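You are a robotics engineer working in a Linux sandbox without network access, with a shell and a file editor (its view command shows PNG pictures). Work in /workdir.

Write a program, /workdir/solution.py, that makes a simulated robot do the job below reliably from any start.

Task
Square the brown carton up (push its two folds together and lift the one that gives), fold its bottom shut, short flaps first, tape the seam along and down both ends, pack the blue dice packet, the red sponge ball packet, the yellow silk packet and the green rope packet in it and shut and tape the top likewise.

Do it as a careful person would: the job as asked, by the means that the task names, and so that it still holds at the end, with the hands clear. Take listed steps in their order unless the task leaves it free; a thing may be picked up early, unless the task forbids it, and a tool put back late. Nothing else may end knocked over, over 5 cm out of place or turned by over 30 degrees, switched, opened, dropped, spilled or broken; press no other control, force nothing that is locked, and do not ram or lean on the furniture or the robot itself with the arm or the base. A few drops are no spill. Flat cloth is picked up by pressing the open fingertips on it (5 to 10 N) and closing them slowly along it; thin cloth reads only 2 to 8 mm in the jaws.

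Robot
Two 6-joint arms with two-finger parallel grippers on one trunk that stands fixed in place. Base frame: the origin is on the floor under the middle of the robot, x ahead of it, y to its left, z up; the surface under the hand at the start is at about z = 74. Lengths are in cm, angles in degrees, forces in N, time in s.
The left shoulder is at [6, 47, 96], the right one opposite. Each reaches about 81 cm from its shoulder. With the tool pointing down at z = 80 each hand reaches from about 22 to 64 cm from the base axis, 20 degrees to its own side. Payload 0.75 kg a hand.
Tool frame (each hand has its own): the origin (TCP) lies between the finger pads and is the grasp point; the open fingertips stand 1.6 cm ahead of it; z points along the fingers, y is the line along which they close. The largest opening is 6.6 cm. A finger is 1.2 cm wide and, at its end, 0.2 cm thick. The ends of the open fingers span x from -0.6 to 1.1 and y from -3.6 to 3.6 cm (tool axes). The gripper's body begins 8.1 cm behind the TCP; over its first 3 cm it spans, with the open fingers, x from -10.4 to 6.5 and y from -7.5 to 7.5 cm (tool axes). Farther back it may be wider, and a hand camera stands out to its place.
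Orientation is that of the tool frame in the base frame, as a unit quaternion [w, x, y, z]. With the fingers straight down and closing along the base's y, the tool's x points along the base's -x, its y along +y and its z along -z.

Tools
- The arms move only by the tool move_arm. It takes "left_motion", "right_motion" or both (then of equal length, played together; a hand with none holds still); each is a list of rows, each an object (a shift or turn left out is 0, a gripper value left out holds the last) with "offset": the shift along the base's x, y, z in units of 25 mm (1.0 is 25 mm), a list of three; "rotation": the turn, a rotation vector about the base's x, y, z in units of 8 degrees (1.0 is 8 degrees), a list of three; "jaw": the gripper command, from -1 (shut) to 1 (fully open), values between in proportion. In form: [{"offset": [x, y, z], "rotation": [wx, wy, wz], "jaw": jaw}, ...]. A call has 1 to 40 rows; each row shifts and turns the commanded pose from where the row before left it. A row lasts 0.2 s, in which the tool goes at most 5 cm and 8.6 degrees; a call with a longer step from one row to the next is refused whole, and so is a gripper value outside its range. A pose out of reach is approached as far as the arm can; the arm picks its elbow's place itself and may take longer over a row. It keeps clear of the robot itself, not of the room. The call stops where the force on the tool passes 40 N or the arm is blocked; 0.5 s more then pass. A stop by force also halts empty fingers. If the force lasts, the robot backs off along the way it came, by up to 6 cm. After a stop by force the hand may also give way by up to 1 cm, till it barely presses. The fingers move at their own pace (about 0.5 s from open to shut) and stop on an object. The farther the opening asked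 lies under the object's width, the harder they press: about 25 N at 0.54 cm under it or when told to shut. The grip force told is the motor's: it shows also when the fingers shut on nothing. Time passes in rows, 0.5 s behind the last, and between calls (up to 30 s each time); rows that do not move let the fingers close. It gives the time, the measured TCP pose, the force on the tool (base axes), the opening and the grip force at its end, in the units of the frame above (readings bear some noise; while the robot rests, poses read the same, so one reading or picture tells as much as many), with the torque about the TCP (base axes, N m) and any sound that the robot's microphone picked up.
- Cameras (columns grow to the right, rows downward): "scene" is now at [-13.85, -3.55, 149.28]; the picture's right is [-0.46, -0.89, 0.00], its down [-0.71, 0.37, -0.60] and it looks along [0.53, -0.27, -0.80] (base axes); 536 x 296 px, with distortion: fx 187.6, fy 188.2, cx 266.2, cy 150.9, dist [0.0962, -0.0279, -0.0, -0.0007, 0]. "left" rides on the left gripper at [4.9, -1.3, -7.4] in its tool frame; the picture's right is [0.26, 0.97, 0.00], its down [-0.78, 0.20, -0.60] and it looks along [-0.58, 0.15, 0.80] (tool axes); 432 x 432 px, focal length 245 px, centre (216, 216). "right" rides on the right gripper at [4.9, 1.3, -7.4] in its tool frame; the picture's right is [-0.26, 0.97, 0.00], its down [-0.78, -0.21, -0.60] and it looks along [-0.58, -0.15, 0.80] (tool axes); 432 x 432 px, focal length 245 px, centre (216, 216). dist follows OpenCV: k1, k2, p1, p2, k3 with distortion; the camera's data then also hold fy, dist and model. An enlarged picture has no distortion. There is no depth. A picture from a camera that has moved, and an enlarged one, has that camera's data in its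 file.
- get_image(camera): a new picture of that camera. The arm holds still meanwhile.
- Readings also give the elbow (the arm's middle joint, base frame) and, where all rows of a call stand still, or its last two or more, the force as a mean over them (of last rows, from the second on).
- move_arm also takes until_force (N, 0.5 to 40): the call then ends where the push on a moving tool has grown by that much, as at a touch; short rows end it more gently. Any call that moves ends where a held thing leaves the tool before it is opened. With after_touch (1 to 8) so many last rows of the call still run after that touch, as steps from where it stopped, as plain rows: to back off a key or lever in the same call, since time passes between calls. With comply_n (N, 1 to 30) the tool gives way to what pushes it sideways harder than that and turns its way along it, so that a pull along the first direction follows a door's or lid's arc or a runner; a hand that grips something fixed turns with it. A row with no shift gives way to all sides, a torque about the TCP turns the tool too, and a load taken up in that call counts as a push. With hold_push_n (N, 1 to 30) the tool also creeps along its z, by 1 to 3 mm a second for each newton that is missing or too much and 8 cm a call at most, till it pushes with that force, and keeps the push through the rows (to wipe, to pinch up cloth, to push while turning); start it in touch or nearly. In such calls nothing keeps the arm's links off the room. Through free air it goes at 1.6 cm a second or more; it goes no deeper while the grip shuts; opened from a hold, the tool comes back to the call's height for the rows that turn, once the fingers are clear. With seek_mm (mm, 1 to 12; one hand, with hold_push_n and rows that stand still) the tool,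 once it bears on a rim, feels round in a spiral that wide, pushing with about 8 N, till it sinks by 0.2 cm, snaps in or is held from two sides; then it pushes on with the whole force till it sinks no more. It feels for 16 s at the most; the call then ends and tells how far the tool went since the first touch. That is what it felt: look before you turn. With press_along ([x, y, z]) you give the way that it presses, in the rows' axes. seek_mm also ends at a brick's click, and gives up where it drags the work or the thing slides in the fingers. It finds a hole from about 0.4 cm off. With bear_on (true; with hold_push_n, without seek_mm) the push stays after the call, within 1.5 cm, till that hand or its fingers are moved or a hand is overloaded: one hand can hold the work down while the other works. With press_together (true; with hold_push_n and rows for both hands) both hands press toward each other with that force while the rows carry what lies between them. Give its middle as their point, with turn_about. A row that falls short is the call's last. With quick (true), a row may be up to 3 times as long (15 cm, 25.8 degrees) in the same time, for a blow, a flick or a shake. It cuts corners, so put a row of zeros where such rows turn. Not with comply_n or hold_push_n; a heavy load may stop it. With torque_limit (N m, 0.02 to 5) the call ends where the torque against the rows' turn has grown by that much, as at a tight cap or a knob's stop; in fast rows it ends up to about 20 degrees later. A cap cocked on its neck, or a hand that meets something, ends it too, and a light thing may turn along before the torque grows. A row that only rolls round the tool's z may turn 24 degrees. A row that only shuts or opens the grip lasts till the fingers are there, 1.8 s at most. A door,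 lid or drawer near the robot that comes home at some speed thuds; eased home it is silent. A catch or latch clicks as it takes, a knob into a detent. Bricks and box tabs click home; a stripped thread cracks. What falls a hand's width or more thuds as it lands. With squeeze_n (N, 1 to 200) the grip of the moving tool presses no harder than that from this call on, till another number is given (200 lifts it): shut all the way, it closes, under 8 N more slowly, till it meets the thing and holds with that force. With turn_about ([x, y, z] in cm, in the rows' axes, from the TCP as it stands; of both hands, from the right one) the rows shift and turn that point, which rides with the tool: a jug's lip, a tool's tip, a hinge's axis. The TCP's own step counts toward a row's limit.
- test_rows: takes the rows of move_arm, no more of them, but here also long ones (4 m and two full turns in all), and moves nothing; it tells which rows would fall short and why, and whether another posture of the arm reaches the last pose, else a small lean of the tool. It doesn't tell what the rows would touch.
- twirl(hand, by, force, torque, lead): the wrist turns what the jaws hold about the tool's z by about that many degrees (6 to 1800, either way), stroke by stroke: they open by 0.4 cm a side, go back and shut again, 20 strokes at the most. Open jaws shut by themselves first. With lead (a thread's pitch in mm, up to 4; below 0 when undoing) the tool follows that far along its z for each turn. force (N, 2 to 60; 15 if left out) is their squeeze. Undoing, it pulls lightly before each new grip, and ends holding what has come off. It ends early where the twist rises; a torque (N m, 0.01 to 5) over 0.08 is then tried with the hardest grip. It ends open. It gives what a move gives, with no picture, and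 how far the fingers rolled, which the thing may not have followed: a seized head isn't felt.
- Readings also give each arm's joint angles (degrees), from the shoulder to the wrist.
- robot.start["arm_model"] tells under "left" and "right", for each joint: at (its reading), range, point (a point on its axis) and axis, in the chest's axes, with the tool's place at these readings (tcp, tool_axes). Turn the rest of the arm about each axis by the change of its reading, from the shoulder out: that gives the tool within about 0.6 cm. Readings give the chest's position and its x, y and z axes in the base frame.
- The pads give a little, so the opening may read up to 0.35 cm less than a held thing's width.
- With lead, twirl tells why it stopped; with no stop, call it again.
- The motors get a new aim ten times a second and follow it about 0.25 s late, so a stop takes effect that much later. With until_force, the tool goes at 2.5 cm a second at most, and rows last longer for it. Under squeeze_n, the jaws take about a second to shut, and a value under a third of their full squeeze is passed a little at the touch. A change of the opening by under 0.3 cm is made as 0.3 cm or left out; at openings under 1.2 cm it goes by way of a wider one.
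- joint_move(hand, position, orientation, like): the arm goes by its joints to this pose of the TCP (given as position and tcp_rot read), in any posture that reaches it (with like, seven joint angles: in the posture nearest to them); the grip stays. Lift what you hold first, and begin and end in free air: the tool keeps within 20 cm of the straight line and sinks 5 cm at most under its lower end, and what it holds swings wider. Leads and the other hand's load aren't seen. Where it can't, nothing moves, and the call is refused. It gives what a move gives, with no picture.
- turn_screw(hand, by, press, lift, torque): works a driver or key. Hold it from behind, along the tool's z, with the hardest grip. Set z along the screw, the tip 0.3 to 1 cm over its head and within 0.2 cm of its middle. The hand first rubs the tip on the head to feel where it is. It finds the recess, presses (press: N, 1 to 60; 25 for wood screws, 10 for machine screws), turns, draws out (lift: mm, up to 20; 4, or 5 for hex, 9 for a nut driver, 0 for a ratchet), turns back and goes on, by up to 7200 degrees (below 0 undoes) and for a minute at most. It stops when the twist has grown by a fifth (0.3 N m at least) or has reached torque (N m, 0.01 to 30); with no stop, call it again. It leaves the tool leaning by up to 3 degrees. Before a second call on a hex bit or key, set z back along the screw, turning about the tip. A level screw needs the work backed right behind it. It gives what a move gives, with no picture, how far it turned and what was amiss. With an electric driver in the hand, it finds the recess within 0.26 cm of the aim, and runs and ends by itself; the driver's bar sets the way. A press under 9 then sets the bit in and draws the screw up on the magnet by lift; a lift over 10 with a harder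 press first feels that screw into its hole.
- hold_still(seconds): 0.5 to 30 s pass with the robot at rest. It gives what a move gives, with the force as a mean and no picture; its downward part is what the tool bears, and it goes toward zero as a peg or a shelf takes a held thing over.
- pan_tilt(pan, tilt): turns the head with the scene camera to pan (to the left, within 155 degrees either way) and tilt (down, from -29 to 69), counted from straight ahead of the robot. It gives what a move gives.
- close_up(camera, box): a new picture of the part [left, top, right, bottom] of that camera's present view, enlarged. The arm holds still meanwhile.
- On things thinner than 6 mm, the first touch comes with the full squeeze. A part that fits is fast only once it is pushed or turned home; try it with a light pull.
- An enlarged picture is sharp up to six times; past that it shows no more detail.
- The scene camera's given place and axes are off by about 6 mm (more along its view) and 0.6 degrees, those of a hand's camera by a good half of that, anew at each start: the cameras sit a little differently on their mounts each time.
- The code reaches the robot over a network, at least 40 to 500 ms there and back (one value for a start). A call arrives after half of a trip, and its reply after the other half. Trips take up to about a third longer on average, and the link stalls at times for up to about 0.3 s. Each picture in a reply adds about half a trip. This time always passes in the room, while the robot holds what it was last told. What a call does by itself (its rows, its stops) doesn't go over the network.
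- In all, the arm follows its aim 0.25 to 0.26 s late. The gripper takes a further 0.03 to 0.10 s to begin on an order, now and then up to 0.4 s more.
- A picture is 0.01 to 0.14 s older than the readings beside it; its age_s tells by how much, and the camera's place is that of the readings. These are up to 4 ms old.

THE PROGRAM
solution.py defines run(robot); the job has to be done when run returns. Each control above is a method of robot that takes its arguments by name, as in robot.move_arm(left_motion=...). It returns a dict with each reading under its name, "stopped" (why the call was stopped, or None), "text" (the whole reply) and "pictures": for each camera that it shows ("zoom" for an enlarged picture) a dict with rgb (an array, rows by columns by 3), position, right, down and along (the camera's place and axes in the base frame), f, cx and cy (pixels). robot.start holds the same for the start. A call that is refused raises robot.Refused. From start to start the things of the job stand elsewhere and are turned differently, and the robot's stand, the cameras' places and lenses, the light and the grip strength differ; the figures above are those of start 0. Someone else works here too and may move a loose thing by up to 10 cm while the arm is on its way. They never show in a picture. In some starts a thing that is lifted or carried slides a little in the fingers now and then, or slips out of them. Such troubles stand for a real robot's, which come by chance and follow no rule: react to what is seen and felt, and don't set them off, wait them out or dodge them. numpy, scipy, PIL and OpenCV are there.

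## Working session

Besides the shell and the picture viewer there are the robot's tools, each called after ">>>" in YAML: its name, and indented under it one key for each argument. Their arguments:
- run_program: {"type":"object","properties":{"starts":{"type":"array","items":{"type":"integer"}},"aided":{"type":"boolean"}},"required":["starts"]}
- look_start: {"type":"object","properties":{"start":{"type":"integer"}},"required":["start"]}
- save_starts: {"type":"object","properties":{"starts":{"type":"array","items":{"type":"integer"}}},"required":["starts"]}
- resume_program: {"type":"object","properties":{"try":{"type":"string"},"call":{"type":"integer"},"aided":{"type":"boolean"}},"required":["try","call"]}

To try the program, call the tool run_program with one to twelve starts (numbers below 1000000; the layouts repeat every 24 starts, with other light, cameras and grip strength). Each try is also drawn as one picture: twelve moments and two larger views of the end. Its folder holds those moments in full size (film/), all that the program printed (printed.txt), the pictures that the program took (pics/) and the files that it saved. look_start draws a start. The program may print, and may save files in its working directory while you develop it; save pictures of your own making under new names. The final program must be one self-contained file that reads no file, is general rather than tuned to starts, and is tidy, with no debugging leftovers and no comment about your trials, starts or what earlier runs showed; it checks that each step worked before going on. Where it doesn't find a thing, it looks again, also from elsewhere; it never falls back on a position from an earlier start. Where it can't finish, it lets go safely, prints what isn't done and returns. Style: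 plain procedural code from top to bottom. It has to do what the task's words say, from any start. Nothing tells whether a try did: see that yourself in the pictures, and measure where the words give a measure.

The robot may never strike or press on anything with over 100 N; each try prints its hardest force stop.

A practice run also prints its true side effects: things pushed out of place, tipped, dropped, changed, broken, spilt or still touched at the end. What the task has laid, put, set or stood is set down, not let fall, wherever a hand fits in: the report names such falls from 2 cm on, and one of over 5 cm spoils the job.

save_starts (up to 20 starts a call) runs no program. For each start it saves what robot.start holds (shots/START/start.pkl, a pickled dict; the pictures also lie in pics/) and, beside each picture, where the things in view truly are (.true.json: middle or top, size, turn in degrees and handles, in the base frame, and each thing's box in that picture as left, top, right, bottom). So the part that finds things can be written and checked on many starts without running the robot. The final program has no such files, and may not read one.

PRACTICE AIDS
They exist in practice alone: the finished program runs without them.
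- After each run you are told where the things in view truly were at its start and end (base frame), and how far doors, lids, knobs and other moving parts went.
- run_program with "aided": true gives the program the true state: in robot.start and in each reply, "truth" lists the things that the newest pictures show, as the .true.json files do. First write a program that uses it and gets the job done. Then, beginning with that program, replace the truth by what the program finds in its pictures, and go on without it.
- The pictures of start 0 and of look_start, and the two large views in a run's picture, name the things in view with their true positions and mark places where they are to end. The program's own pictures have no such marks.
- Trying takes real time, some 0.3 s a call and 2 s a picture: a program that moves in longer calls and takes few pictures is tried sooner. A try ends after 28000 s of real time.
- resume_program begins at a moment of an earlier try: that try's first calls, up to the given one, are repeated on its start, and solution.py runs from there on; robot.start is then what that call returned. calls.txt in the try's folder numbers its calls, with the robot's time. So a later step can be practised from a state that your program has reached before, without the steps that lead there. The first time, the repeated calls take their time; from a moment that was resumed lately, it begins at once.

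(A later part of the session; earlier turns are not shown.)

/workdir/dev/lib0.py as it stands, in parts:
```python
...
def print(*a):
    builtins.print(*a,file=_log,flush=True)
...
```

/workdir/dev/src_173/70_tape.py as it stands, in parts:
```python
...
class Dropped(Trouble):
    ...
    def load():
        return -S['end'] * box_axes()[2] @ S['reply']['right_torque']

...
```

View /workdir/runs/177_start2004/film.png

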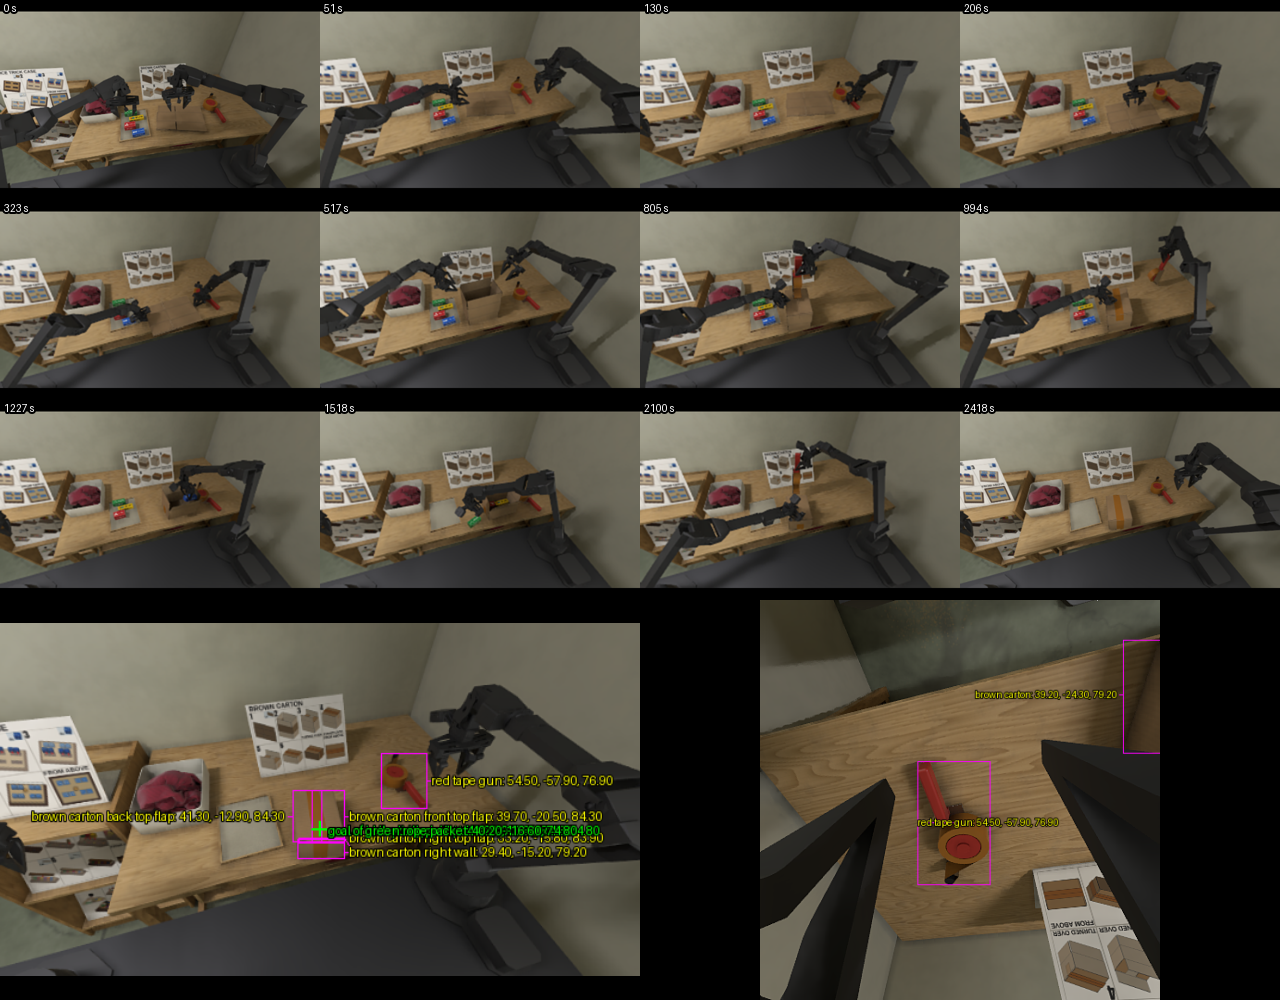

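```bash
cd /workdir && sed -n '370,395p' src/70_tape.py; python3 - <<'P'
import glob,json,numpy as np,os
for d in sorted(glob.glob('runs/177_start*'))[:3]:
    out=[]
    for f in sorted(glob.glob(d+'/pics/*_right.json')+glob.glob(d+'/pics/*_left.json'),key=lambda f:int(os.path.basename(f).split('_')[0])):
        j=json.load(open(f))
        p=j.get('position'); a=j.get('along')
        if p and p[0]>52 and a[0]<-0.3: out.append((os.path.basename(f)[:-5],np.round(p).tolist()))
    print(d,out)
P
```

```text
def shows_tape(cam, first, last, contrast=0.12):
    """Whether a picture shows tape all the way from one point of the box to another, by its left edge."""
    line = np.linspace(first, last, int(norm(last - first) * 5))
    across = np.outer(np.arange(-1.2, 6, 0.1), box_axes()[2])
    red = sample(colours(cam['rgb'])['r'], project(cam, line[:, None] + across))
    step = max((red[:, k:k + 12].mean(1) - red[:, k + 18:k + 30].mean(1) for k in range(42)), key=np.mean)
    log('   taped', np.round(100 * ndimage.uniform_filter1d(step, 4)).astype(int)[::max(1, len(line) // 14)])
    return ndimage.uniform_filter1d(step, 4).min() > contrast


def is_taped(end, seam):
    """Looks at the seam or at an end. On the upright box the tape there has to meet the bottom's."""
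    rim, u, w = box_axes()
    tail = [rim + u * end * 11.4 - Z * depth for depth in (1, 6 if upright() else 4.7)]
    if seam:
        return shows_tape(look_at(rim - u * 3, 14), rim + u * 10.2 + Z * 0.2, rim - u * 10.2 + Z * 0.2)
    if end < 0:
        return shows_tape(look_at(rim - u * 3, 14), *tail)
    R = pointing(w * cosd(35) - Z * sind(35), u)
    travel(right=[(rim + u * 15.5 - w * k + Z * z, R) for k, z in ((15, 12), (7, 2))], still=2)
    cam = hand_view('right')
    shift(right=Z * 10 - w * 8)
    park('right')
    return shows_tape(cam, *tail, contrast=0.04)


runs/177_start2000 [('444_right', [59.0, -32.0, 96.0]), ('1095_right', [58.0, -34.0, 88.0])]
runs/177_start2001 [('448_right', [59.0, -37.0, 96.0]), ('1117_right', [60.0, -38.0, 88.0])]
runs/177_start2002 [('440_right', [59.0, -31.0, 96.0]), ('1135_right', [59.0, -32.0, 88.0])]
```

```bash
cd /workdir && cat > dev/far.py <<'P'
import glob,json,numpy as np,os,cv2,sys
ims=[]
for d in sorted(glob.glob(f'/workdir/runs/{sys.argv[1]}_start*')):
    lo=hi=None
    for f in sorted(glob.glob(d+'/pics/*_right.json'),key=lambda f:int(os.path.basename(f).split('_')[0])):
        j=json.load(open(f)); p=j.get('position'); a=j.get('along')
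        if p and p[0]>52 and a[0]<-0.3:
            if p[2]>92: hi=f
            else: lo=f
    for f,t in((hi,'bottom'),(lo,'top')):
        c=np.zeros((240,240,3),np.uint8)
        if f:
            im=cv2.rotate(cv2.imread(f[:-5]+'.png'),cv2.ROTATE_90_CLOCKWISE)
            c=cv2.resize(im,(240,240),interpolation=cv2.INTER_AREA); c=np.clip(c*(150/np.percentile(c,80)),0,255).astype(np.uint8)
        cv2.putText(c,d[-4:]+' '+t,(5,16),0,0.55,(0,255,255),2); ims.append(c)
while len(ims)%6: ims.append(np.zeros_like(ims[0]))
cv2.imwrite('/workdir/view/a.png',np.vstack([np.hstack(ims[i:i+6]) for i in range(0,len(ims),6)]))
P
python3 dev/far.py 177
```

```text
(no output)
```

View /workdir/view/a.png

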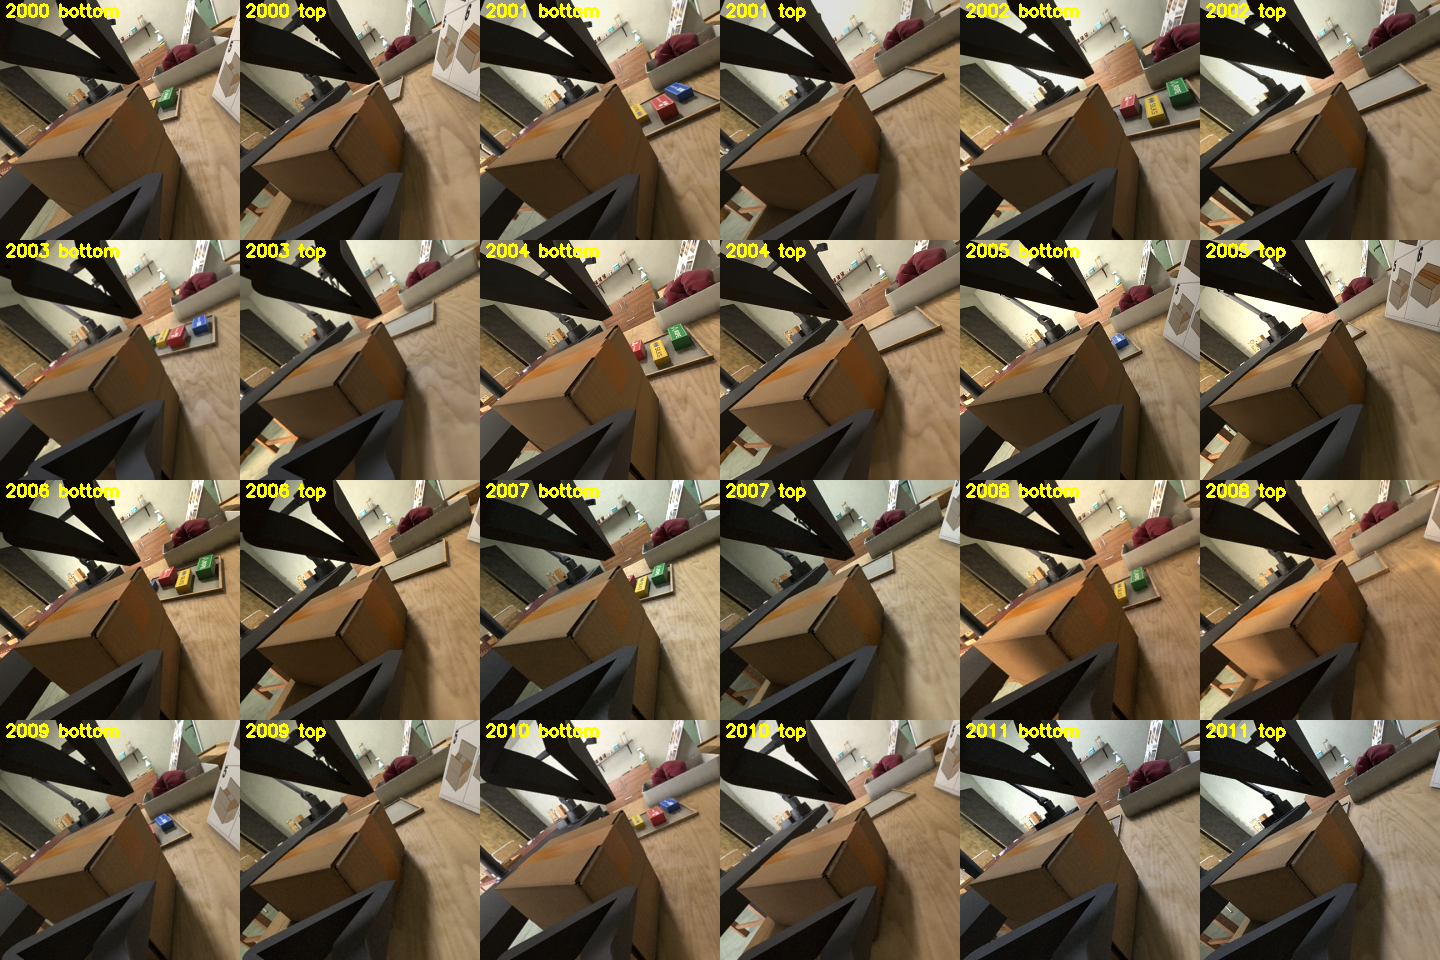

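>>> run_program:
  starts: [2012,2013,2014,2015,2016,2017,2018,2019,2020,2021,2022,2023]

```text
start 2012: the program ran to its end; ended at 1934 s after 1114 calls; force stops 0; side effects: none; picture: runs/178_start2012/film.png
truly, at the start (base frame, cm): brown carton middle [39.4, -11.6, 74.2], turned -90.0 degrees; blue dice packet middle [30.2, 11.3, 76.0], turned -87.0 degrees; brown carton inside top [34.9, -11.7, 81.8], turned -90.0 degrees; red sponge ball packet middle [36.7, 16.8, 76.5], turned -92.0 degrees; yellow silk packet middle [43.3, 11.8, 75.8], turned -88.0 degrees; green rope packet middle [49.5, 15.8, 76.3], turned -93.0 degrees; brown carton left wall middle [39.4, -8.1, 74.8], turned to 2.0 degrees (shut 90.0, open 0.0); brown carton back wall middle [39.5, -26.6, 75.1], turned to 178.0 degrees (shut 90.0, open 0.0); brown carton front bottom flap middle [30.5, -11.7, 74.2], turned to 0.0 degrees (shut 90.0, open 0.0); brown carton left bottom flap middle [30.9, -8.2, 74.8], turned to 0.0 degrees (shut 90.0, open 0.0); brown carton front top flap middle [48.3, -11.6, 74.2], turned to 0.0 degrees (shut 90.0, open 0.0); brown carton left top flap middle [47.9, -8.1, 74.8], turned to 0.0 degrees (shut 90.0, open 0.0); brown carton back bottom flap middle [30.6, -26.7, 75.1], turned to 0.0 degrees (shut 90.0, open 0.0); brown carton back top flap middle [48.4, -26.6, 75.1], turned to 0.0 degrees (shut 90.0, open 0.0); stock tray middle [39.7, 13.8, 74.6], turned -90.0 degrees; red tape gun middle [43.1, -48.6, 76.9], turned 13.0 degrees
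truly, at the end (base frame, cm): brown carton middle [37.9, -24.0, 79.2], turned 167.0 degrees; brown carton inside top [39.6, -16.5, 74.8], turned 167.0 degrees; green rope packet middle [34.6, -18.6, 76.4], turned 168.0 degrees; red tape gun middle [43.4, -48.6, 76.9], turned 11.0 degrees; brown carton front top flap middle [38.8, -20.3, 84.3], turned to 90.2 degrees (shut 90.0, open 0.0); brown carton right top flap middle [32.3, -14.9, 83.9], turned to 90.0 degrees (shut 90.0, open 0.0); red t-shirt middle [59.4, 42.6, 79.0], its own corners (two of the hem, then the upper outer ends) [[55.1, 32.8, 74.6], [56.9, 36.0, 74.5], [63.4, 33.0, 77.4], [61.9, 33.0, 74.8]], the middle of its top edge [61.6, 48.4, 82.3], 12% lying open; brown carton left top flap middle [46.7, -18.1, 83.9], turned to 90.0 degrees (shut 90.0, open 0.0); washing basket middle [60.0, 43.0, 78.2], turned 180.0 degrees; brown carton right wall middle [28.6, -14.1, 79.2], turned to 89.1 degrees (shut 90.0, open 0.0); brown carton back top flap middle [40.3, -12.7, 84.3], turned to 90.3 degrees (shut 90.0, open 0.0)
truly, parts that move: brown carton left wall turns from 90 (shut) to 0 (open) degrees: 2 at the start, 2 to 135 on the way, 89.1 at the end; brown carton back wall turns from 90 (shut) to 0 (open) degrees: 178 at the start, 45 to 178 on the way, 90.9 at the end; brown carton front bottom flap turns from 90 (shut) to 0 (open) degrees: 0 at the start, -1.9 to 90.8 on the way, 90 at the end; brown carton left bottom flap turns from 90 (shut) to 0 (open) degrees: 0 at the start, 0 to 168.4 on the way, 89.7 at the end; brown carton front top flap turns from 90 (shut) to 0 (open) degrees: 0 at the start, -56.2 to 90.6 on the way, 90.2 at the end; brown carton left top flap turns from 90 (shut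) to 0 (open) degrees: 0 at the start, 0 to 146.7 on the way, 90 at the end; brown carton back bottom flap turns from 90 (shut) to 0 (open) degrees: 0 at the start, -1.7 to 90.8 on the way, 90 at the end; brown carton back top flap turns from 90 (shut) to 0 (open) degrees: 0 at the start, -64.1 to 90.5 on the way, 90.3 at the end

start 2013: the program ran to its end; ended at 2234 s after 1126 calls; force stops 0; side effects: none; picture: runs/178_start2013/film.png
truly, at the start (base frame, cm): brown carton middle [37.4, -4.2, 74.2], turned -88.0 degrees; blue dice packet middle [34.2, 18.6, 76.0], turned -86.0 degrees; brown carton inside top [33.0, -4.3, 81.8], turned -88.0 degrees; red sponge ball packet middle [40.6, 24.2, 76.5], turned -91.0 degrees; yellow silk packet middle [47.3, 19.4, 75.8], turned -87.0 degrees; green rope packet middle [53.5, 23.5, 76.3], turned -92.0 degrees; brown carton left bottom flap middle [28.8, -1.0, 74.8], turned to 0.0 degrees (shut 90.0, open 0.0); brown carton front bottom flap middle [28.5, -4.5, 74.2], turned to 0.0 degrees (shut 90.0, open 0.0); stock tray middle [43.7, 21.3, 74.6], turned -89.0 degrees; brown carton back bottom flap middle [29.1, -19.5, 75.1], turned to 0.0 degrees (shut 90.0, open 0.0); brown carton left wall middle [37.3, -0.7, 74.8], turned to 2.0 degrees (shut 90.0, open 0.0); brown carton back wall middle [38.0, -19.2, 75.1], turned to 178.0 degrees (shut 90.0, open 0.0); brown carton left top flap middle [45.8, -0.4, 74.8], turned to 0.0 degrees (shut 90.0, open 0.0); brown carton front top flap middle [46.3, -3.9, 74.2], turned to 0.0 degrees (shut 90.0, open 0.0); brown carton back top flap middle [46.8, -18.8, 75.1], turned to 0.0 degrees (shut 90.0, open 0.0)
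truly, at the end (base frame, cm): brown carton middle [39.6, -24.1, 79.2], turned 169.0 degrees; green rope packet middle [35.4, -18.9, 76.4], turned 170.0 degrees; red tape gun middle [44.4, -37.6, 76.9], turned 10.0 degrees; brown carton front top flap middle [40.3, -20.4, 84.3], turned to 89.8 degrees (shut 90.0, open 0.0); red t-shirt middle [59.4, 52.6, 79.0], its own corners (two of the hem, then the upper outer ends) [[55.1, 42.8, 74.6], [56.9, 46.0, 74.5], [63.4, 43.0, 77.4], [61.9, 43.0, 74.8]], the middle of its top edge [61.6, 58.4, 82.3], 12% lying open; brown carton right top flap middle [33.6, -15.1, 83.9], turned to 90.0 degrees (shut 90.0, open 0.0); washing basket middle [60.0, 53.0, 78.2], turned 180.0 degrees; brown carton right wall middle [29.8, -14.5, 79.2], turned to 88.4 degrees (shut 90.0, open 0.0); brown carton left top flap middle [48.0, -18.0, 83.9], turned to 90.0 degrees (shut 90.0, open 0.0); stock tray middle [43.4, 21.2, 74.6], turned -89.0 degrees; brown carton back top flap middle [41.3, -12.7, 84.3], turned to 90.3 degrees (shut 90.0, open 0.0)
truly, parts that move: brown carton left bottom flap turns from 90 (shut) to 0 (open) degrees: 0 at the start, 0 to 170.9 on the way, 89.7 at the end; brown carton front bottom flap turns from 90 (shut) to 0 (open) degrees: 0 at the start, -2 to 90.8 on the way, 90 at the end; brown carton back bottom flap turns from 90 (shut) to 0 (open) degrees: 0 at the start, -10.7 to 90.6 on the way, 90 at the end; brown carton left wall turns from 90 (shut) to 0 (open) degrees: 2 at the start, 2 to 135 on the way, 88.4 at the end; brown carton back wall turns from 90 (shut) to 0 (open) degrees: 178 at the start, 45 to 178 on the way, 91.6 at the end; brown carton left top flap turns from 90 (shut) to 0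 (open) degrees: 0 at the start, 0 to 146.5 on the way, 90 at the end; brown carton front top flap turns from 90 (shut) to 0 (open) degrees: 0 at the start, -58.8 to 90.4 on the way, 89.8 at the end; brown carton back top flap turns from 90 (shut) to 0 (open) degrees: 0 at the start, -64.5 to 90.4 on the way, 90.3 at the end

start 2014: the program ran to its end; ended at 2287 s after 1168 calls; force stops 0; side effects: none; picture: runs/178_start2014/film.png
truly, at the start (base frame, cm): brown carton middle [38.0, -12.0, 74.2], turned -90.0 degrees; blue dice packet middle [29.5, 15.0, 76.0], turned -87.0 degrees; brown carton inside top [33.5, -12.0, 81.8], turned -90.0 degrees; red sponge ball packet middle [36.0, 20.5, 76.5], turned -92.0 degrees; yellow silk packet middle [42.6, 15.5, 75.8], turned -88.0 degrees; green rope packet middle [48.8, 19.5, 76.3], turned -93.0 degrees; stock tray middle [39.0, 17.5, 74.6], turned -90.0 degrees; brown carton front bottom flap middle [29.1, -12.0, 74.2], turned to 0.0 degrees (shut 90.0, open 0.0); brown carton left bottom flap middle [29.5, -8.5, 74.8], turned to 0.0 degrees (shut 90.0, open 0.0); brown carton back bottom flap middle [29.1, -27.0, 75.1], turned to 0.0 degrees (shut 90.0, open 0.0); brown carton left wall middle [38.0, -8.5, 74.8], turned to 2.0 degrees (shut 90.0, open 0.0); brown carton back wall middle [38.0, -27.0, 75.1], turned to 178.0 degrees (shut 90.0, open 0.0); brown carton left top flap middle [46.5, -8.5, 74.8], turned to 0.0 degrees (shut 90.0, open 0.0); brown carton front top flap middle [46.9, -12.0, 74.2], turned to 0.0 degrees (shut 90.0, open 0.0); brown carton back top flap middle [46.9, -27.0, 75.1], turned to 0.0 degrees (shut 90.0, open 0.0); red t-shirt middle [59.4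, 42.6, 79.0], its own corners (two of the hem, then the upper outer ends) [[55.1, 32.8, 74.6], [56.9, 36.0, 74.5], [63.4, 33.0, 77.4], [61.9, 33.0, 74.8]], the middle of its top edge [61.6, 48.4, 82.3], 12% lying open
truly, at the end (base frame, cm): brown carton middle [39.7, -23.4, 79.2], turned 171.0 degrees; brown carton inside top [40.9, -15.8, 74.8], turned 171.0 degrees; green rope packet middle [35.4, -19.0, 76.4], turned 171.0 degrees; red tape gun middle [45.6, -47.4, 76.9], turned 11.0 degrees; brown carton front top flap middle [40.3, -19.6, 84.3], turned to 89.9 degrees (shut 90.0, open 0.0); red t-shirt middle [59.4, 42.6, 79.0], its own corners (two of the hem, then the upper outer ends) [[55.1, 32.8, 74.6], [56.9, 36.0, 74.5], [63.4, 33.0, 77.4], [61.9, 33.0, 74.8]], the middle of its top edge [61.6, 48.4, 82.3], 12% lying open; brown carton right top flap middle [33.9, -14.8, 83.9], turned to 90.0 degrees (shut 90.0, open 0.0); washing basket middle [60.0, 43.0, 78.2], turned 180.0 degrees
truly, parts that move: brown carton front bottom flap turns from 90 (shut) to 0 (open) degrees: 0 at the start, -1.9 to 90.4 on the way, 90 at the end; brown carton left bottom flap turns from 90 (shut) to 0 (open) degrees: 0 at the start, 0 to 166.5 on the way, 89.7 at the end; brown carton back bottom flap turns from 90 (shut) to 0 (open) degrees: 0 at the start, -4.7 to 90.4 on the way, 90 at the end; brown carton left wall turns from 90 (shut) to 0 (open) degrees: 2 at the start, 2 to 135 on the way, 92.3 at the end; brown carton back wall turns from 90 (shut) to 0 (open) degrees: 178 at the start, 45 to 178 on the way, 87.7 at the end; brown carton left top flap turns from 90 (shut) to 0 (open) degrees: 0 at the start, 0 to 146.5 on the way, 90 at the end; brown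 carton front top flap turns from 90 (shut) to 0 (open) degrees: 0 at the start, -58.7 to 90.3 on the way, 89.9 at the end; brown carton back top flap turns from 90 (shut) to 0 (open) degrees: 0 at the start, -52.3 to 90.3 on the way, 90.3 at the end

start 2015: the program ran to its end; ended at 2164 s after 1178 calls; force stops 0; side effects: none; picture: runs/178_start2015/film.png
truly, at the start (base frame, cm): brown carton middle [41.7, -7.6, 74.2], turned -88.0 degrees; blue dice packet middle [35.8, 16.3, 76.0], turned -88.0 degrees; brown carton inside top [37.2, -7.8, 81.8], turned -88.0 degrees; red sponge ball packet middle [42.4, 21.7, 76.5], turned -93.0 degrees; yellow silk packet middle [48.9, 16.6, 75.8], turned -89.0 degrees; green rope packet middle [55.2, 20.5, 76.3], turned -94.0 degrees; stock tray middle [45.4, 18.6, 74.6], turned -91.0 degrees; brown carton front bottom flap middle [32.8, -8.0, 74.2], turned to 0.0 degrees (shut 90.0, open 0.0); brown carton left bottom flap middle [33.1, -4.5, 74.8], turned to 0.0 degrees (shut 90.0, open 0.0); brown carton back bottom flap middle [33.4, -23.0, 75.1], turned to 0.0 degrees (shut 90.0, open 0.0); brown carton left wall middle [41.6, -4.1, 74.8], turned to 2.0 degrees (shut 90.0, open 0.0); brown carton back wall middle [42.3, -22.6, 75.1], turned to 178.0 degrees (shut 90.0, open 0.0); brown carton left top flap middle [50.0, -3.8, 74.8], turned to 0.0 degrees (shut 90.0, open 0.0); brown carton front top flap middle [50.6, -7.3, 74.2], turned to 0.0 degrees (shut 90.0, open 0.0); brown carton back top flap middle [51.2, -22.2, 75.1], turned to 0.0 degrees (shut 90.0, open 0.0); red tape gun middle [49.0, -40.8, 76.9], turned 22.0 degrees
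truly, at the end (base frame, cm): brown carton middle [38.4, -23.4, 79.2], turned 168.0 degrees; green rope packet middle [34.4, -18.5, 76.4], turned 169.0 degrees; brown carton front top flap middle [39.2, -19.7, 84.3], turned to 89.9 degrees (shut 90.0, open 0.0); red tape gun middle [49.2, -40.5, 76.9], turned 20.0 degrees; brown carton right top flap middle [32.7, -14.3, 83.9], turned to 90.0 degrees (shut 90.0, open 0.0); brown carton left top flap middle [47.1, -17.4, 83.9], turned to 90.2 degrees (shut 90.0, open 0.0); brown carton right wall middle [28.9, -13.6, 79.2], turned to 89.2 degrees (shut 90.0, open 0.0); brown carton back top flap middle [40.6, -12.1, 84.3], turned to 90.3 degrees (shut 90.0, open 0.0)
truly, parts that move: brown carton front bottom flap turns from 90 (shut) to 0 (open) degrees: 0 at the start, -1.9 to 90.9 on the way, 90 at the end; brown carton left bottom flap turns from 90 (shut) to 0 (open) degrees: 0 at the start, 0 to 170.9 on the way, 89.7 at the end; brown carton back bottom flap turns from 90 (shut) to 0 (open) degrees: 0 at the start, -8.7 to 90.9 on the way, 90 at the end; brown carton left wall turns from 90 (shut) to 0 (open) degrees: 2 at the start, 2 to 135 on the way, 89.2 at the end; brown carton back wall turns from 90 (shut) to 0 (open) degrees: 178 at the start, 45 to 178 on the way, 90.8 at the end; brown carton left top flap turns from 90 (shut) to 0 (open) degrees: 0 at the start, 0 to 146.7 on the way, 90.2 at the end; brown carton front top flap turns from 90 (shut) to 0 (open) degrees: 0 at the start, -56.6 to 90.4 on the way, 89.9 at the end; brown carton back top flap turns from 90 (shut) to 0 (open) degrees: 0 at the start, -52.6 to 90.4 on the way, 90.3 at the end

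start 2016: the program ran to its end; ended at 2270 s after 1185 calls; force stops 0; side effects: none; picture: runs/178_start2016/film.png
truly, at the start (base frame, cm): brown carton middle [41.4, -26.1, 74.2], turned -71.0 degrees; blue dice packet middle [30.9, 4.9, 76.0], turned -96.0 degrees; brown carton inside top [37.2, -27.6, 81.8], turned -71.0 degrees; red sponge ball packet middle [38.2, 9.2, 76.5], turned -101.0 degrees; yellow silk packet middle [43.9, 3.2, 75.8], turned -97.0 degrees; green rope packet middle [50.7, 6.2, 76.3], turned -102.0 degrees; brown carton back wall middle [46.3, -40.3, 75.1], turned to 178.0 degrees (shut 90.0, open 0.0); stock tray middle [40.7, 5.8, 74.6], turned -99.0 degrees; brown carton left wall middle [40.3, -22.8, 74.8], turned to 2.0 degrees (shut 90.0, open 0.0); brown carton back bottom flap middle [37.9, -43.2, 75.1], turned to 0.0 degrees (shut 90.0, open 0.0); brown carton front bottom flap middle [33.0, -29.0, 74.2], turned to 0.0 degrees (shut 90.0, open 0.0); brown carton back top flap middle [54.7, -37.4, 75.1], turned to 0.0 degrees (shut 90.0, open 0.0); brown carton left bottom flap middle [32.3, -25.5, 74.8], turned to 0.0 degrees (shut 90.0, open 0.0); brown carton front top flap middle [49.8, -23.2, 74.2], turned to 0.0 degrees (shut 90.0, open 0.0); brown carton left top flap middle [48.3, -20.0, 74.8], turned to 0.0 degrees (shut 90.0, open 0.0); red tape gun middle [48.2, -57.3, 76.9], turned 7.0 degrees
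truly, at the end (base frame, cm): brown carton middle [38.7, -23.6, 79.2], turned 167.0 degrees; brown carton inside top [40.5, -16.1, 74.8], turned 167.0 degrees; green rope packet middle [34.0, -18.4, 76.4], turned 167.0 degrees; red tape gun middle [48.3, -57.3, 76.9], turned 5.0 degrees; brown carton front top flap middle [39.6, -19.9, 84.3], turned to 89.9 degrees (shut 90.0, open 0.0); brown carton right top flap middle [33.1, -14.3, 83.9], turned to 90.0 degrees (shut 90.0, open 0.0); brown carton left top flap middle [47.4, -17.8, 83.9], turned to 90.1 degrees (shut 90.0, open 0.0); brown carton right wall middle [29.3, -13.5, 79.2], turned to 88.0 degrees (shut 90.0, open 0.0); brown carton back top flap middle [40.8, -12.2, 84.3], turned to 90.3 degrees (shut 90.0, open 0.0)
truly, parts that move: brown carton back wall turns from 90 (shut) to 0 (open) degrees: 178 at the start, 45 to 178 on the way, 92 at the end; brown carton left wall turns from 90 (shut) to 0 (open) degrees: 2 at the start, 2 to 135 on the way, 88 at the end; brown carton back bottom flap turns from 90 (shut) to 0 (open) degrees: 0 at the start, -1.7 to 90.5 on the way, 90 at the end; brown carton front bottom flap turns from 90 (shut) to 0 (open) degrees: 0 at the start, -1.9 to 90.5 on the way, 90 at the end; brown carton back top flap turns from 90 (shut) to 0 (open) degrees: 0 at the start, -55.1 to 90.3 on the way, 90.3 at the end; brown carton left bottom flap turns from 90 (shut) to 0 (open) degrees: 0 at the start, 0 to 168 on the way, 89.7 at the end; brown carton front top flap turns from 90 (shut) to 0 (open) degrees: 0 at the start, -61.3 to 90.3 on the way, 89.9 at the end; brown carton left top flap turns from 90 (shut) to 0 (open) degrees: 0 at the start, 0 to 146.6 on the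 way, 90.1 at the end

start 2017: the program ran to its end; ended at 2091 s after 1128 calls; force stops 0; side effects: none; picture: runs/178_start2017/film.png
truly, at the start (base frame, cm): brown carton middle [43.5, -13.8, 74.2], turned -91.0 degrees; blue dice packet middle [52.5, 6.3, 76.0], turned 4.0 degrees; brown carton inside top [39.0, -13.7, 81.8], turned -91.0 degrees; red sponge ball packet middle [46.9, 12.8, 76.5], turned -1.0 degrees; yellow silk packet middle [51.9, 19.4, 75.8], turned 3.0 degrees; green rope packet middle [47.8, 25.6, 76.3], turned -2.0 degrees; brown carton back bottom flap middle [34.4, -28.6, 75.1], turned to 0.0 degrees (shut 90.0, open 0.0); brown carton back wall middle [43.3, -28.8, 75.1], turned to 178.0 degrees (shut 90.0, open 0.0); brown carton front bottom flap middle [34.6, -13.6, 74.2], turned to 0.0 degrees (shut 90.0, open 0.0); brown carton left bottom flap middle [35.1, -10.1, 74.8], turned to 0.0 degrees (shut 90.0, open 0.0); brown carton left wall middle [43.6, -10.3, 74.8], turned to 2.0 degrees (shut 90.0, open 0.0); brown carton back top flap middle [52.2, -28.9, 75.1], turned to 0.0 degrees (shut 90.0, open 0.0); brown carton front top flap middle [52.4, -13.9, 74.2], turned to 0.0 degrees (shut 90.0, open 0.0); brown carton left top flap middle [52.1, -10.4, 74.8], turned to 0.0 degrees (shut 90.0, open 0.0); stock tray middle [49.9, 15.8, 74.6], turned 1.0 degrees; red tape gun middle [54.1, -47.1, 76.9], turned 3.0 degrees
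truly, at the end (base frame, cm): brown carton middle [39.2, -23.9, 79.2], turned 168.0 degrees; blue dice packet middle [46.0, -21.0, 76.1], turned -10.0 degrees; brown carton front top flap middle [40.0, -20.1, 84.3], turned to 90.0 degrees (shut 90.0, open 0.0); red tape gun middle [54.4, -47.1, 76.9], turned 3.0 degrees; brown carton right top flap middle [33.3, -14.6, 83.9], turned to 90.0 degrees (shut 90.0, open 0.0); brown carton right wall middle [29.6, -14.0, 79.2], turned to 87.9 degrees (shut 90.0, open 0.0); brown carton back top flap middle [41.0, -12.5, 84.3], turned to 90.3 degrees (shut 90.0, open 0.0); red t-shirt middle [64.4, 42.7, 79.0], its own corners (two of the hem, then the upper outer ends) [[60.1, 32.8, 74.6], [61.9, 36.0, 74.5], [68.4, 33.0, 77.4], [66.9, 33.0, 74.8]], the middle of its top edge [66.6, 48.5, 82.3], 12% lying open
truly, parts that move: brown carton back bottom flap turns from 90 (shut) to 0 (open) degrees: 0 at the start, -3 to 90.5 on the way, 90 at the end; brown carton back wall turns from 90 (shut) to 0 (open) degrees: 178 at the start, 45 to 178 on the way, 92.1 at the end; brown carton front bottom flap turns from 90 (shut) to 0 (open) degrees: 0 at the start, -2 to 90.5 on the way, 90 at the end; brown carton left bottom flap turns from 90 (shut) to 0 (open) degrees: 0 at the start, 0 to 168.9 on the way, 89.7 at the end; brown carton left wall turns from 90 (shut) to 0 (open) degrees: 2 at the start, 2 to 135 on the way, 87.9 at the end; brown carton back top flap turns from 90 (shut) to 0 (open) degrees: 0 at the start, -56.6 to 90.3 on the way, 90.3 at the end; brown carton front top flap turns from 90 (shut) to 0 (open) degrees: 0 at the start, -58.7 to 90.3 on the way, 90 at the end; brown carton left top flap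 turns from 90 (shut) to 0 (open) degrees: 0 at the start, 0 to 146.5 on the way, 90 at the end

start 2018: the program ran to its end; ended at 2080 s after 1175 calls; force stops 0; side effects: none; picture: runs/178_start2018/film.png
truly, at the start (base frame, cm): brown carton middle [48.9, -1.5, 74.2], turned -88.0 degrees; blue dice packet middle [40.9, 21.2, 76.0], turned -82.0 degrees; brown carton inside top [44.5, -1.7, 81.8], turned -88.0 degrees; red sponge ball packet middle [46.9, 27.3, 76.5], turned -87.0 degrees; yellow silk packet middle [53.9, 22.9, 75.8], turned -83.0 degrees; green rope packet middle [59.7, 27.4, 76.3], turned -88.0 degrees; brown carton front bottom flap middle [40.1, -1.9, 74.2], turned to 0.0 degrees (shut 90.0, open 0.0); brown carton left bottom flap middle [40.3, 1.7, 74.8], turned to 0.0 degrees (shut 90.0, open 0.0); brown carton back bottom flap middle [40.7, -16.8, 75.1], turned to 0.0 degrees (shut 90.0, open 0.0); stock tray middle [50.1, 24.5, 74.6], turned -85.0 degrees; brown carton left wall middle [48.8, 2.0, 74.8], turned to 2.0 degrees (shut 90.0, open 0.0); brown carton back wall middle [49.6, -16.5, 75.1], turned to 178.0 degrees (shut 90.0, open 0.0); brown carton left top flap middle [57.3, 2.4, 74.8], turned to 0.0 degrees (shut 90.0, open 0.0); brown carton front top flap middle [57.8, -1.1, 74.2], turned to 0.0 degrees (shut 90.0, open 0.0); brown carton back top flap middle [58.5, -16.1, 75.1], turned to 0.0 degrees (shut 90.0, open 0.0); red t-shirt middle [69.4, 52.6, 79.0], its own corners (two of the hem, then the upper outer ends) [[65.1, 42.8, 74.6], [66.9, 46.0, 74.5], [73.4, 43.0, 77.4], [71.9, 43.0, 74.8]], the middle of its top edge [71.6, 58.4, 82.3], 12% lying open
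truly, at the end (base frame, cm): brown carton middle [41.3, -23.3, 79.2], turned 168.0 degrees; green rope packet middle [36.9, -18.2, 76.4], turned 171.0 degrees; brown carton front top flap middle [42.1, -19.6, 84.3], turned to 89.9 degrees (shut 90.0, open 0.0); red tape gun middle [54.0, -37.2, 76.9], turned 9.0 degrees; brown carton right top flap middle [35.6, -14.2, 83.9], turned to 90.0 degrees (shut 90.0, open 0.0)
truly, parts that move: brown carton front bottom flap turns from 90 (shut) to 0 (open) degrees: 0 at the start, -3.2 to 90.6 on the way, 90 at the end; brown carton left bottom flap turns from 90 (shut) to 0 (open) degrees: 0 at the start, 0 to 172 on the way, 89.7 at the end; brown carton back bottom flap turns from 90 (shut) to 0 (open) degrees: 0 at the start, -4.1 to 90.6 on the way, 90 at the end; brown carton left wall turns from 90 (shut) to 0 (open) degrees: 2 at the start, 2 to 135 on the way, 89.2 at the end; brown carton back wall turns from 90 (shut) to 0 (open) degrees: 178 at the start, 45 to 178 on the way, 90.8 at the end; brown carton left top flap turns from 90 (shut) to 0 (open) degrees: 0 at the start, 0 to 146.5 on the way, 90 at the end; brown carton front top flap turns from 90 (shut) to 0 (open) degrees: 0 at the start, -59.8 to 90.3 on the way, 89.9 at the end; brown carton back top flap turns from 90 (shut) to 0 (open) degrees: 0 at the start, -52.4 to 90.3 on the way, 90.3 at the end

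start 2019: the program ran to its end; ended at 2346 s after 1223 calls; force stops 0; side effects: none; picture: runs/178_start2019/film.png
truly, at the start (base frame, cm): brown carton middle [43.2, -11.9, 74.2], turned -89.0 degrees; blue dice packet middle [56.9, 20.3, 76.0], turned 105.0 degrees; brown carton inside top [38.8, -12.0, 81.8], turned -89.0 degrees; red sponge ball packet middle [51.8, 13.5, 76.5], turned 100.0 degrees; yellow silk packet middle [44.3, 17.0, 75.8], turned 104.0 degrees; green rope packet middle [39.1, 11.8, 76.3], turned 99.0 degrees; brown carton left bottom flap middle [34.7, -8.5, 74.8], turned to 0.0 degrees (shut 90.0, open 0.0); brown carton front bottom flap middle [34.3, -12.0, 74.2], turned to 0.0 degrees (shut 90.0, open 0.0); brown carton left wall middle [43.2, -8.4, 74.8], turned to 2.0 degrees (shut 90.0, open 0.0); stock tray middle [48.2, 15.8, 74.6], turned 102.0 degrees; brown carton back bottom flap middle [34.5, -27.0, 75.1], turned to 0.0 degrees (shut 90.0, open 0.0); brown carton back wall middle [43.4, -26.9, 75.1], turned to 178.0 degrees (shut 90.0, open 0.0); brown carton left top flap middle [51.7, -8.3, 74.8], turned to 0.0 degrees (shut 90.0, open 0.0); brown carton front top flap middle [52.1, -11.8, 74.2], turned to 0.0 degrees (shut 90.0, open 0.0); brown carton back top flap middle [52.3, -26.8, 75.1], turned to 0.0 degrees (shut 90.0, open 0.0); red t-shirt middle [64.4, 42.7, 79.0], its own corners (two of the hem, then the upper outer ends) [[60.1, 32.8, 74.6], [61.9, 36.0, 74.5], [68.4, 33.0, 77.4], [66.9, 33.0, 74.8]], the middle of its top edge [66.6, 48.5, 82.3], 12% lying open
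truly, at the end (base frame, cm): brown carton middle [38.4, -23.0, 79.2], turned 168.0 degrees; blue dice packet middle [45.1, -20.1, 76.1], turned 169.0 degrees; red tape gun middle [51.4, -48.2, 76.9], turned 28.0 degrees; brown carton front top flap middle [39.2, -19.3, 84.3], turned to 90.1 degrees (shut 90.0, open 0.0); brown carton right top flap middle [32.7, -13.9, 83.9], turned to 90.0 degrees (shut 90.0, open 0.0); brown carton left top flap middle [47.1, -17.1, 83.9], turned to 90.0 degrees (shut 90.0, open 0.0); brown carton right wall middle [29.0, -13.2, 79.2], turned to 89.2 degrees (shut 90.0, open 0.0); brown carton back top flap middle [40.6, -11.7, 84.3], turned to 90.3 degrees (shut 90.0, open 0.0); red t-shirt middle [64.4, 42.7, 79.0], its own corners (two of the hem, then the upper outer ends) [[60.1, 32.8, 74.6], [61.9, 36.0, 74.5], [68.4, 33.0, 77.4], [66.9, 33.0, 74.8]], the middle of its top edge [66.6, 48.5, 82.3], 12% lying open
truly, parts that move: brown carton left bottom flap turns from 90 (shut) to 0 (open) degrees: 0 at the start, 0 to 170.8 on the way, 89.7 at the end; brown carton front bottom flap turns from 90 (shut) to 0 (open) degrees: 0 at the start, -2 to 91 on the way, 90 at the end; brown carton left wall turns from 90 (shut) to 0 (open) degrees: 2 at the start, 2 to 135 on the way, 89.2 at the end; brown carton back bottom flap turns from 90 (shut) to 0 (open) degrees: 0 at the start, -4.5 to 90.9 on the way, 90 at the end; brown carton back wall turns from 90 (shut) to 0 (open) degrees: 178 at the start, 45 to 178 on the way, 90.8 at the end; brown carton left top flap turns from 90 (shut) to 0 (open) degrees: 0 at the start, 0 to 146.5 on the way, 90 at the end; brown carton front top flap turns from 90 (shut) to 0 (open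) degrees: 0 at the start, -58 to 90.6 on the way, 90.1 at the end; brown carton back top flap turns from 90 (shut) to 0 (open) degrees: 0 at the start, -57.8 to 90.5 on the way, 90.3 at the end

start 2020: the program ran to its end; ended at 2242 s after 1189 calls; force stops 0; side effects: none; picture: runs/178_start2020/film.png
truly, at the start (base frame, cm): blue dice packet middle [50.9, 4.5, 76.0], turned 3.0 degrees; brown carton inside top [34.7, -18.7, 81.8], turned -8.0 degrees; red sponge ball packet middle [45.3, 11.0, 76.5], turned -2.0 degrees; yellow silk packet middle [50.3, 17.6, 75.8], turned 2.0 degrees; green rope packet middle [46.2, 23.8, 76.3], turned -3.0 degrees; stock tray middle [48.3, 14.0, 74.6], turned 0.0 degrees; brown carton back bottom flap middle [49.0, -25.1, 75.1], turned to 0.0 degrees (shut 90.0, open 0.0); red tape gun middle [44.4, -43.8, 76.9], turned 17.0 degrees; brown carton front bottom flap middle [34.1, -23.1, 74.2], turned to 0.0 degrees (shut 90.0, open 0.0); brown carton left bottom flap middle [30.7, -22.3, 74.8], turned to 0.0 degrees (shut 90.0, open 0.0); brown carton back wall middle [50.2, -16.3, 75.1], turned to 178.0 degrees (shut 90.0, open 0.0); brown carton left top flap middle [33.0, -5.4, 74.8], turned to 0.0 degrees (shut 90.0, open 0.0); brown carton front top flap middle [36.5, -5.5, 74.2], turned to 0.0 degrees (shut 90.0, open 0.0); brown carton left wall middle [31.8, -13.9, 74.8], turned to 2.0 degrees (shut 90.0, open 0.0); brown carton back top flap middle [51.3, -7.5, 75.1], turned to 0.0 degrees (shut 90.0, open 0.0); red t-shirt middle [59.4, 42.6, 79.0], its own corners (two of the hem, then the upper outer ends) [[55.1, 32.8, 74.6], [56.9, 36.0, 74.5], [63.4, 33.0, 77.4], [61.9,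 33.0, 74.8]], the middle of its top edge [61.6, 48.4, 82.3], 12% lying open
truly, at the end (base frame, cm): brown carton middle [38.5, -24.2, 79.2], turned 166.0 degrees; blue dice packet middle [45.2, -21.3, 76.1], turned -11.0 degrees; red tape gun middle [44.8, -44.8, 76.9], turned 11.0 degrees; brown carton front top flap middle [39.4, -20.5, 84.3], turned to 90.0 degrees (shut 90.0, open 0.0); red t-shirt middle [59.4, 42.6, 79.0], its own corners (two of the hem, then the upper outer ends) [[55.1, 32.8, 74.6], [56.9, 36.0, 74.5], [63.4, 33.0, 77.4], [61.9, 33.0, 74.8]], the middle of its top edge [61.6, 48.4, 82.3], 12% lying open; brown carton right top flap middle [33.1, -14.8, 83.9], turned to 90.0 degrees (shut 90.0, open 0.0); washing basket middle [60.0, 43.0, 78.2], turned 180.0 degrees
truly, parts that move: brown carton back bottom flap turns from 90 (shut) to 0 (open) degrees: 0 at the start, -7.3 to 91.5 on the way, 90 at the end; brown carton front bottom flap turns from 90 (shut) to 0 (open) degrees: 0 at the start, -2.8 to 91.5 on the way, 90 at the end; brown carton left bottom flap turns from 90 (shut) to 0 (open) degrees: 0 at the start, 0 to 166.9 on the way, 89.7 at the end; brown carton back wall turns from 90 (shut) to 0 (open) degrees: 178 at the start, 45 to 178 on the way, 91 at the end; brown carton left top flap turns from 90 (shut) to 0 (open) degrees: 0 at the start, 0 to 146.5 on the way, 90 at the end; brown carton front top flap turns from 90 (shut) to 0 (open) degrees: 0 at the start, -62.4 to 90.7 on the way, 90 at the end; brown carton left wall turns from 90 (shut) to 0 (open) degrees: 2 at the start, 2 to 135 on the way, 89 at the end; brown carton back top flap turns from 90 (shut) to 0 (open) degrees: 0 at the start, -60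 to 90.5 on the way, 90.3 at the end

start 2021: the program ran to its end; ended at 2002 s after 1110 calls; force stops 4, the hardest at 45 N; side effects: none; picture: runs/178_start2021/film.png
truly, at the start (base frame, cm): brown carton middle [47.1, -9.4, 74.2], turned -96.0 degrees; blue dice packet middle [40.4, 16.0, 76.0], turned -93.0 degrees; brown carton inside top [42.6, -9.0, 81.8], turned -96.0 degrees; red sponge ball packet middle [47.4, 20.9, 76.5], turned -98.0 degrees; yellow silk packet middle [53.5, 15.3, 75.8], turned -94.0 degrees; green rope packet middle [60.0, 18.6, 76.3], turned -99.0 degrees; stock tray middle [50.1, 17.6, 74.6], turned -96.0 degrees; brown carton back bottom flap middle [36.8, -23.5, 75.1], turned to 0.0 degrees (shut 90.0, open 0.0); brown carton left bottom flap middle [39.0, -5.1, 74.8], turned to 0.0 degrees (shut 90.0, open 0.0); brown carton front bottom flap middle [38.2, -8.5, 74.2], turned to 0.0 degrees (shut 90.0, open 0.0); brown carton left wall middle [47.4, -5.9, 74.8], turned to 2.0 degrees (shut 90.0, open 0.0); brown carton back wall middle [45.6, -24.3, 75.1], turned to 178.0 degrees (shut 90.0, open 0.0); brown carton left top flap middle [55.9, -6.7, 74.8], turned to 0.0 degrees (shut 90.0, open 0.0); brown carton back top flap middle [54.4, -25.2, 75.1], turned to 0.0 degrees (shut 90.0, open 0.0); brown carton front top flap middle [55.9, -10.3, 74.2], turned to 0.0 degrees (shut 90.0, open 0.0); red t-shirt middle [69.4, 42.6, 79.0], its own corners (two of the hem, then the upper outer ends) [[65.1, 32.8, 74.6], [66.9, 36.0, 74.5], [73.4, 33.0, 77.4], [71.9, 33.0, 74.8]], the middle of its top edge [71.6, 48.4, 82.3], 12% lying open
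truly, at the end (base frame, cm): brown carton middle [39.7, -22.9, 79.2], turned 169.0 degrees; blue dice packet middle [45.0, -20.1, 79.0], turned -10.0 degrees; brown carton inside top [41.2, -15.4, 74.8], turned 169.0 degrees; yellow silk packet middle [44.9, -11.7, 75.8], turned -9.0 degrees; green rope packet middle [34.5, -18.0, 76.4], turned 169.0 degrees; brown carton front top flap middle [39.4, -24.4, 87.8], turned to -23.1 degrees (shut 90.0, open 0.0); brown carton right top flap middle [33.4, -13.9, 86.2], turned to 52.9 degrees (shut 90.0, open 0.0); red tape gun middle [55.1, -42.8, 76.9], turned 4.0 degrees; brown carton left top flap middle [49.3, -16.9, 86.0], turned to 56.5 degrees (shut 90.0, open 0.0); brown carton right wall middle [30.5, -13.2, 79.2], turned to 91.9 degrees (shut 90.0, open 0.0)
truly, parts that move: brown carton back bottom flap turns from 90 (shut) to 0 (open) degrees: 0 at the start, -3.1 to 90.5 on the way, 90 at the end; brown carton left bottom flap turns from 90 (shut) to 0 (open) degrees: 0 at the start, 0 to 169.4 on the way, 89.7 at the end; brown carton front bottom flap turns from 90 (shut) to 0 (open) degrees: 0 at the start, -2.4 to 90.4 on the way, 90 at the end; brown carton left wall turns from 90 (shut) to 0 (open) degrees: 2 at the start, 2 to 135 on the way, 91.9 at the end; brown carton back wall turns from 90 (shut) to 0 (open) degrees: 178 at the start, 45 to 178 on the way, 88.1 at the end; brown carton left top flap turns from 90 (shut) to 0 (open) degrees: 0 at the start, 0 to 95.4 on the way, 56.5 at the end; brown carton back top flap turns from 90 (shut) to 0 (open) degrees: 0 at the start, -52.8 to 2.9 on the way, -25.5 at the end; brown carton front top flap turns from 90 (shut) to 0 (open) degrees: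 0 at the start, -60.8 to 2.8 on the way, -23.1 at the end
Stopped, as the short flaps spring back too far. Not done: folding its top shut, taping its top

start 2022: the program ran to its end; ended at 2321 s after 1211 calls; force stops 0; side effects: none; picture: runs/178_start2022/film.png
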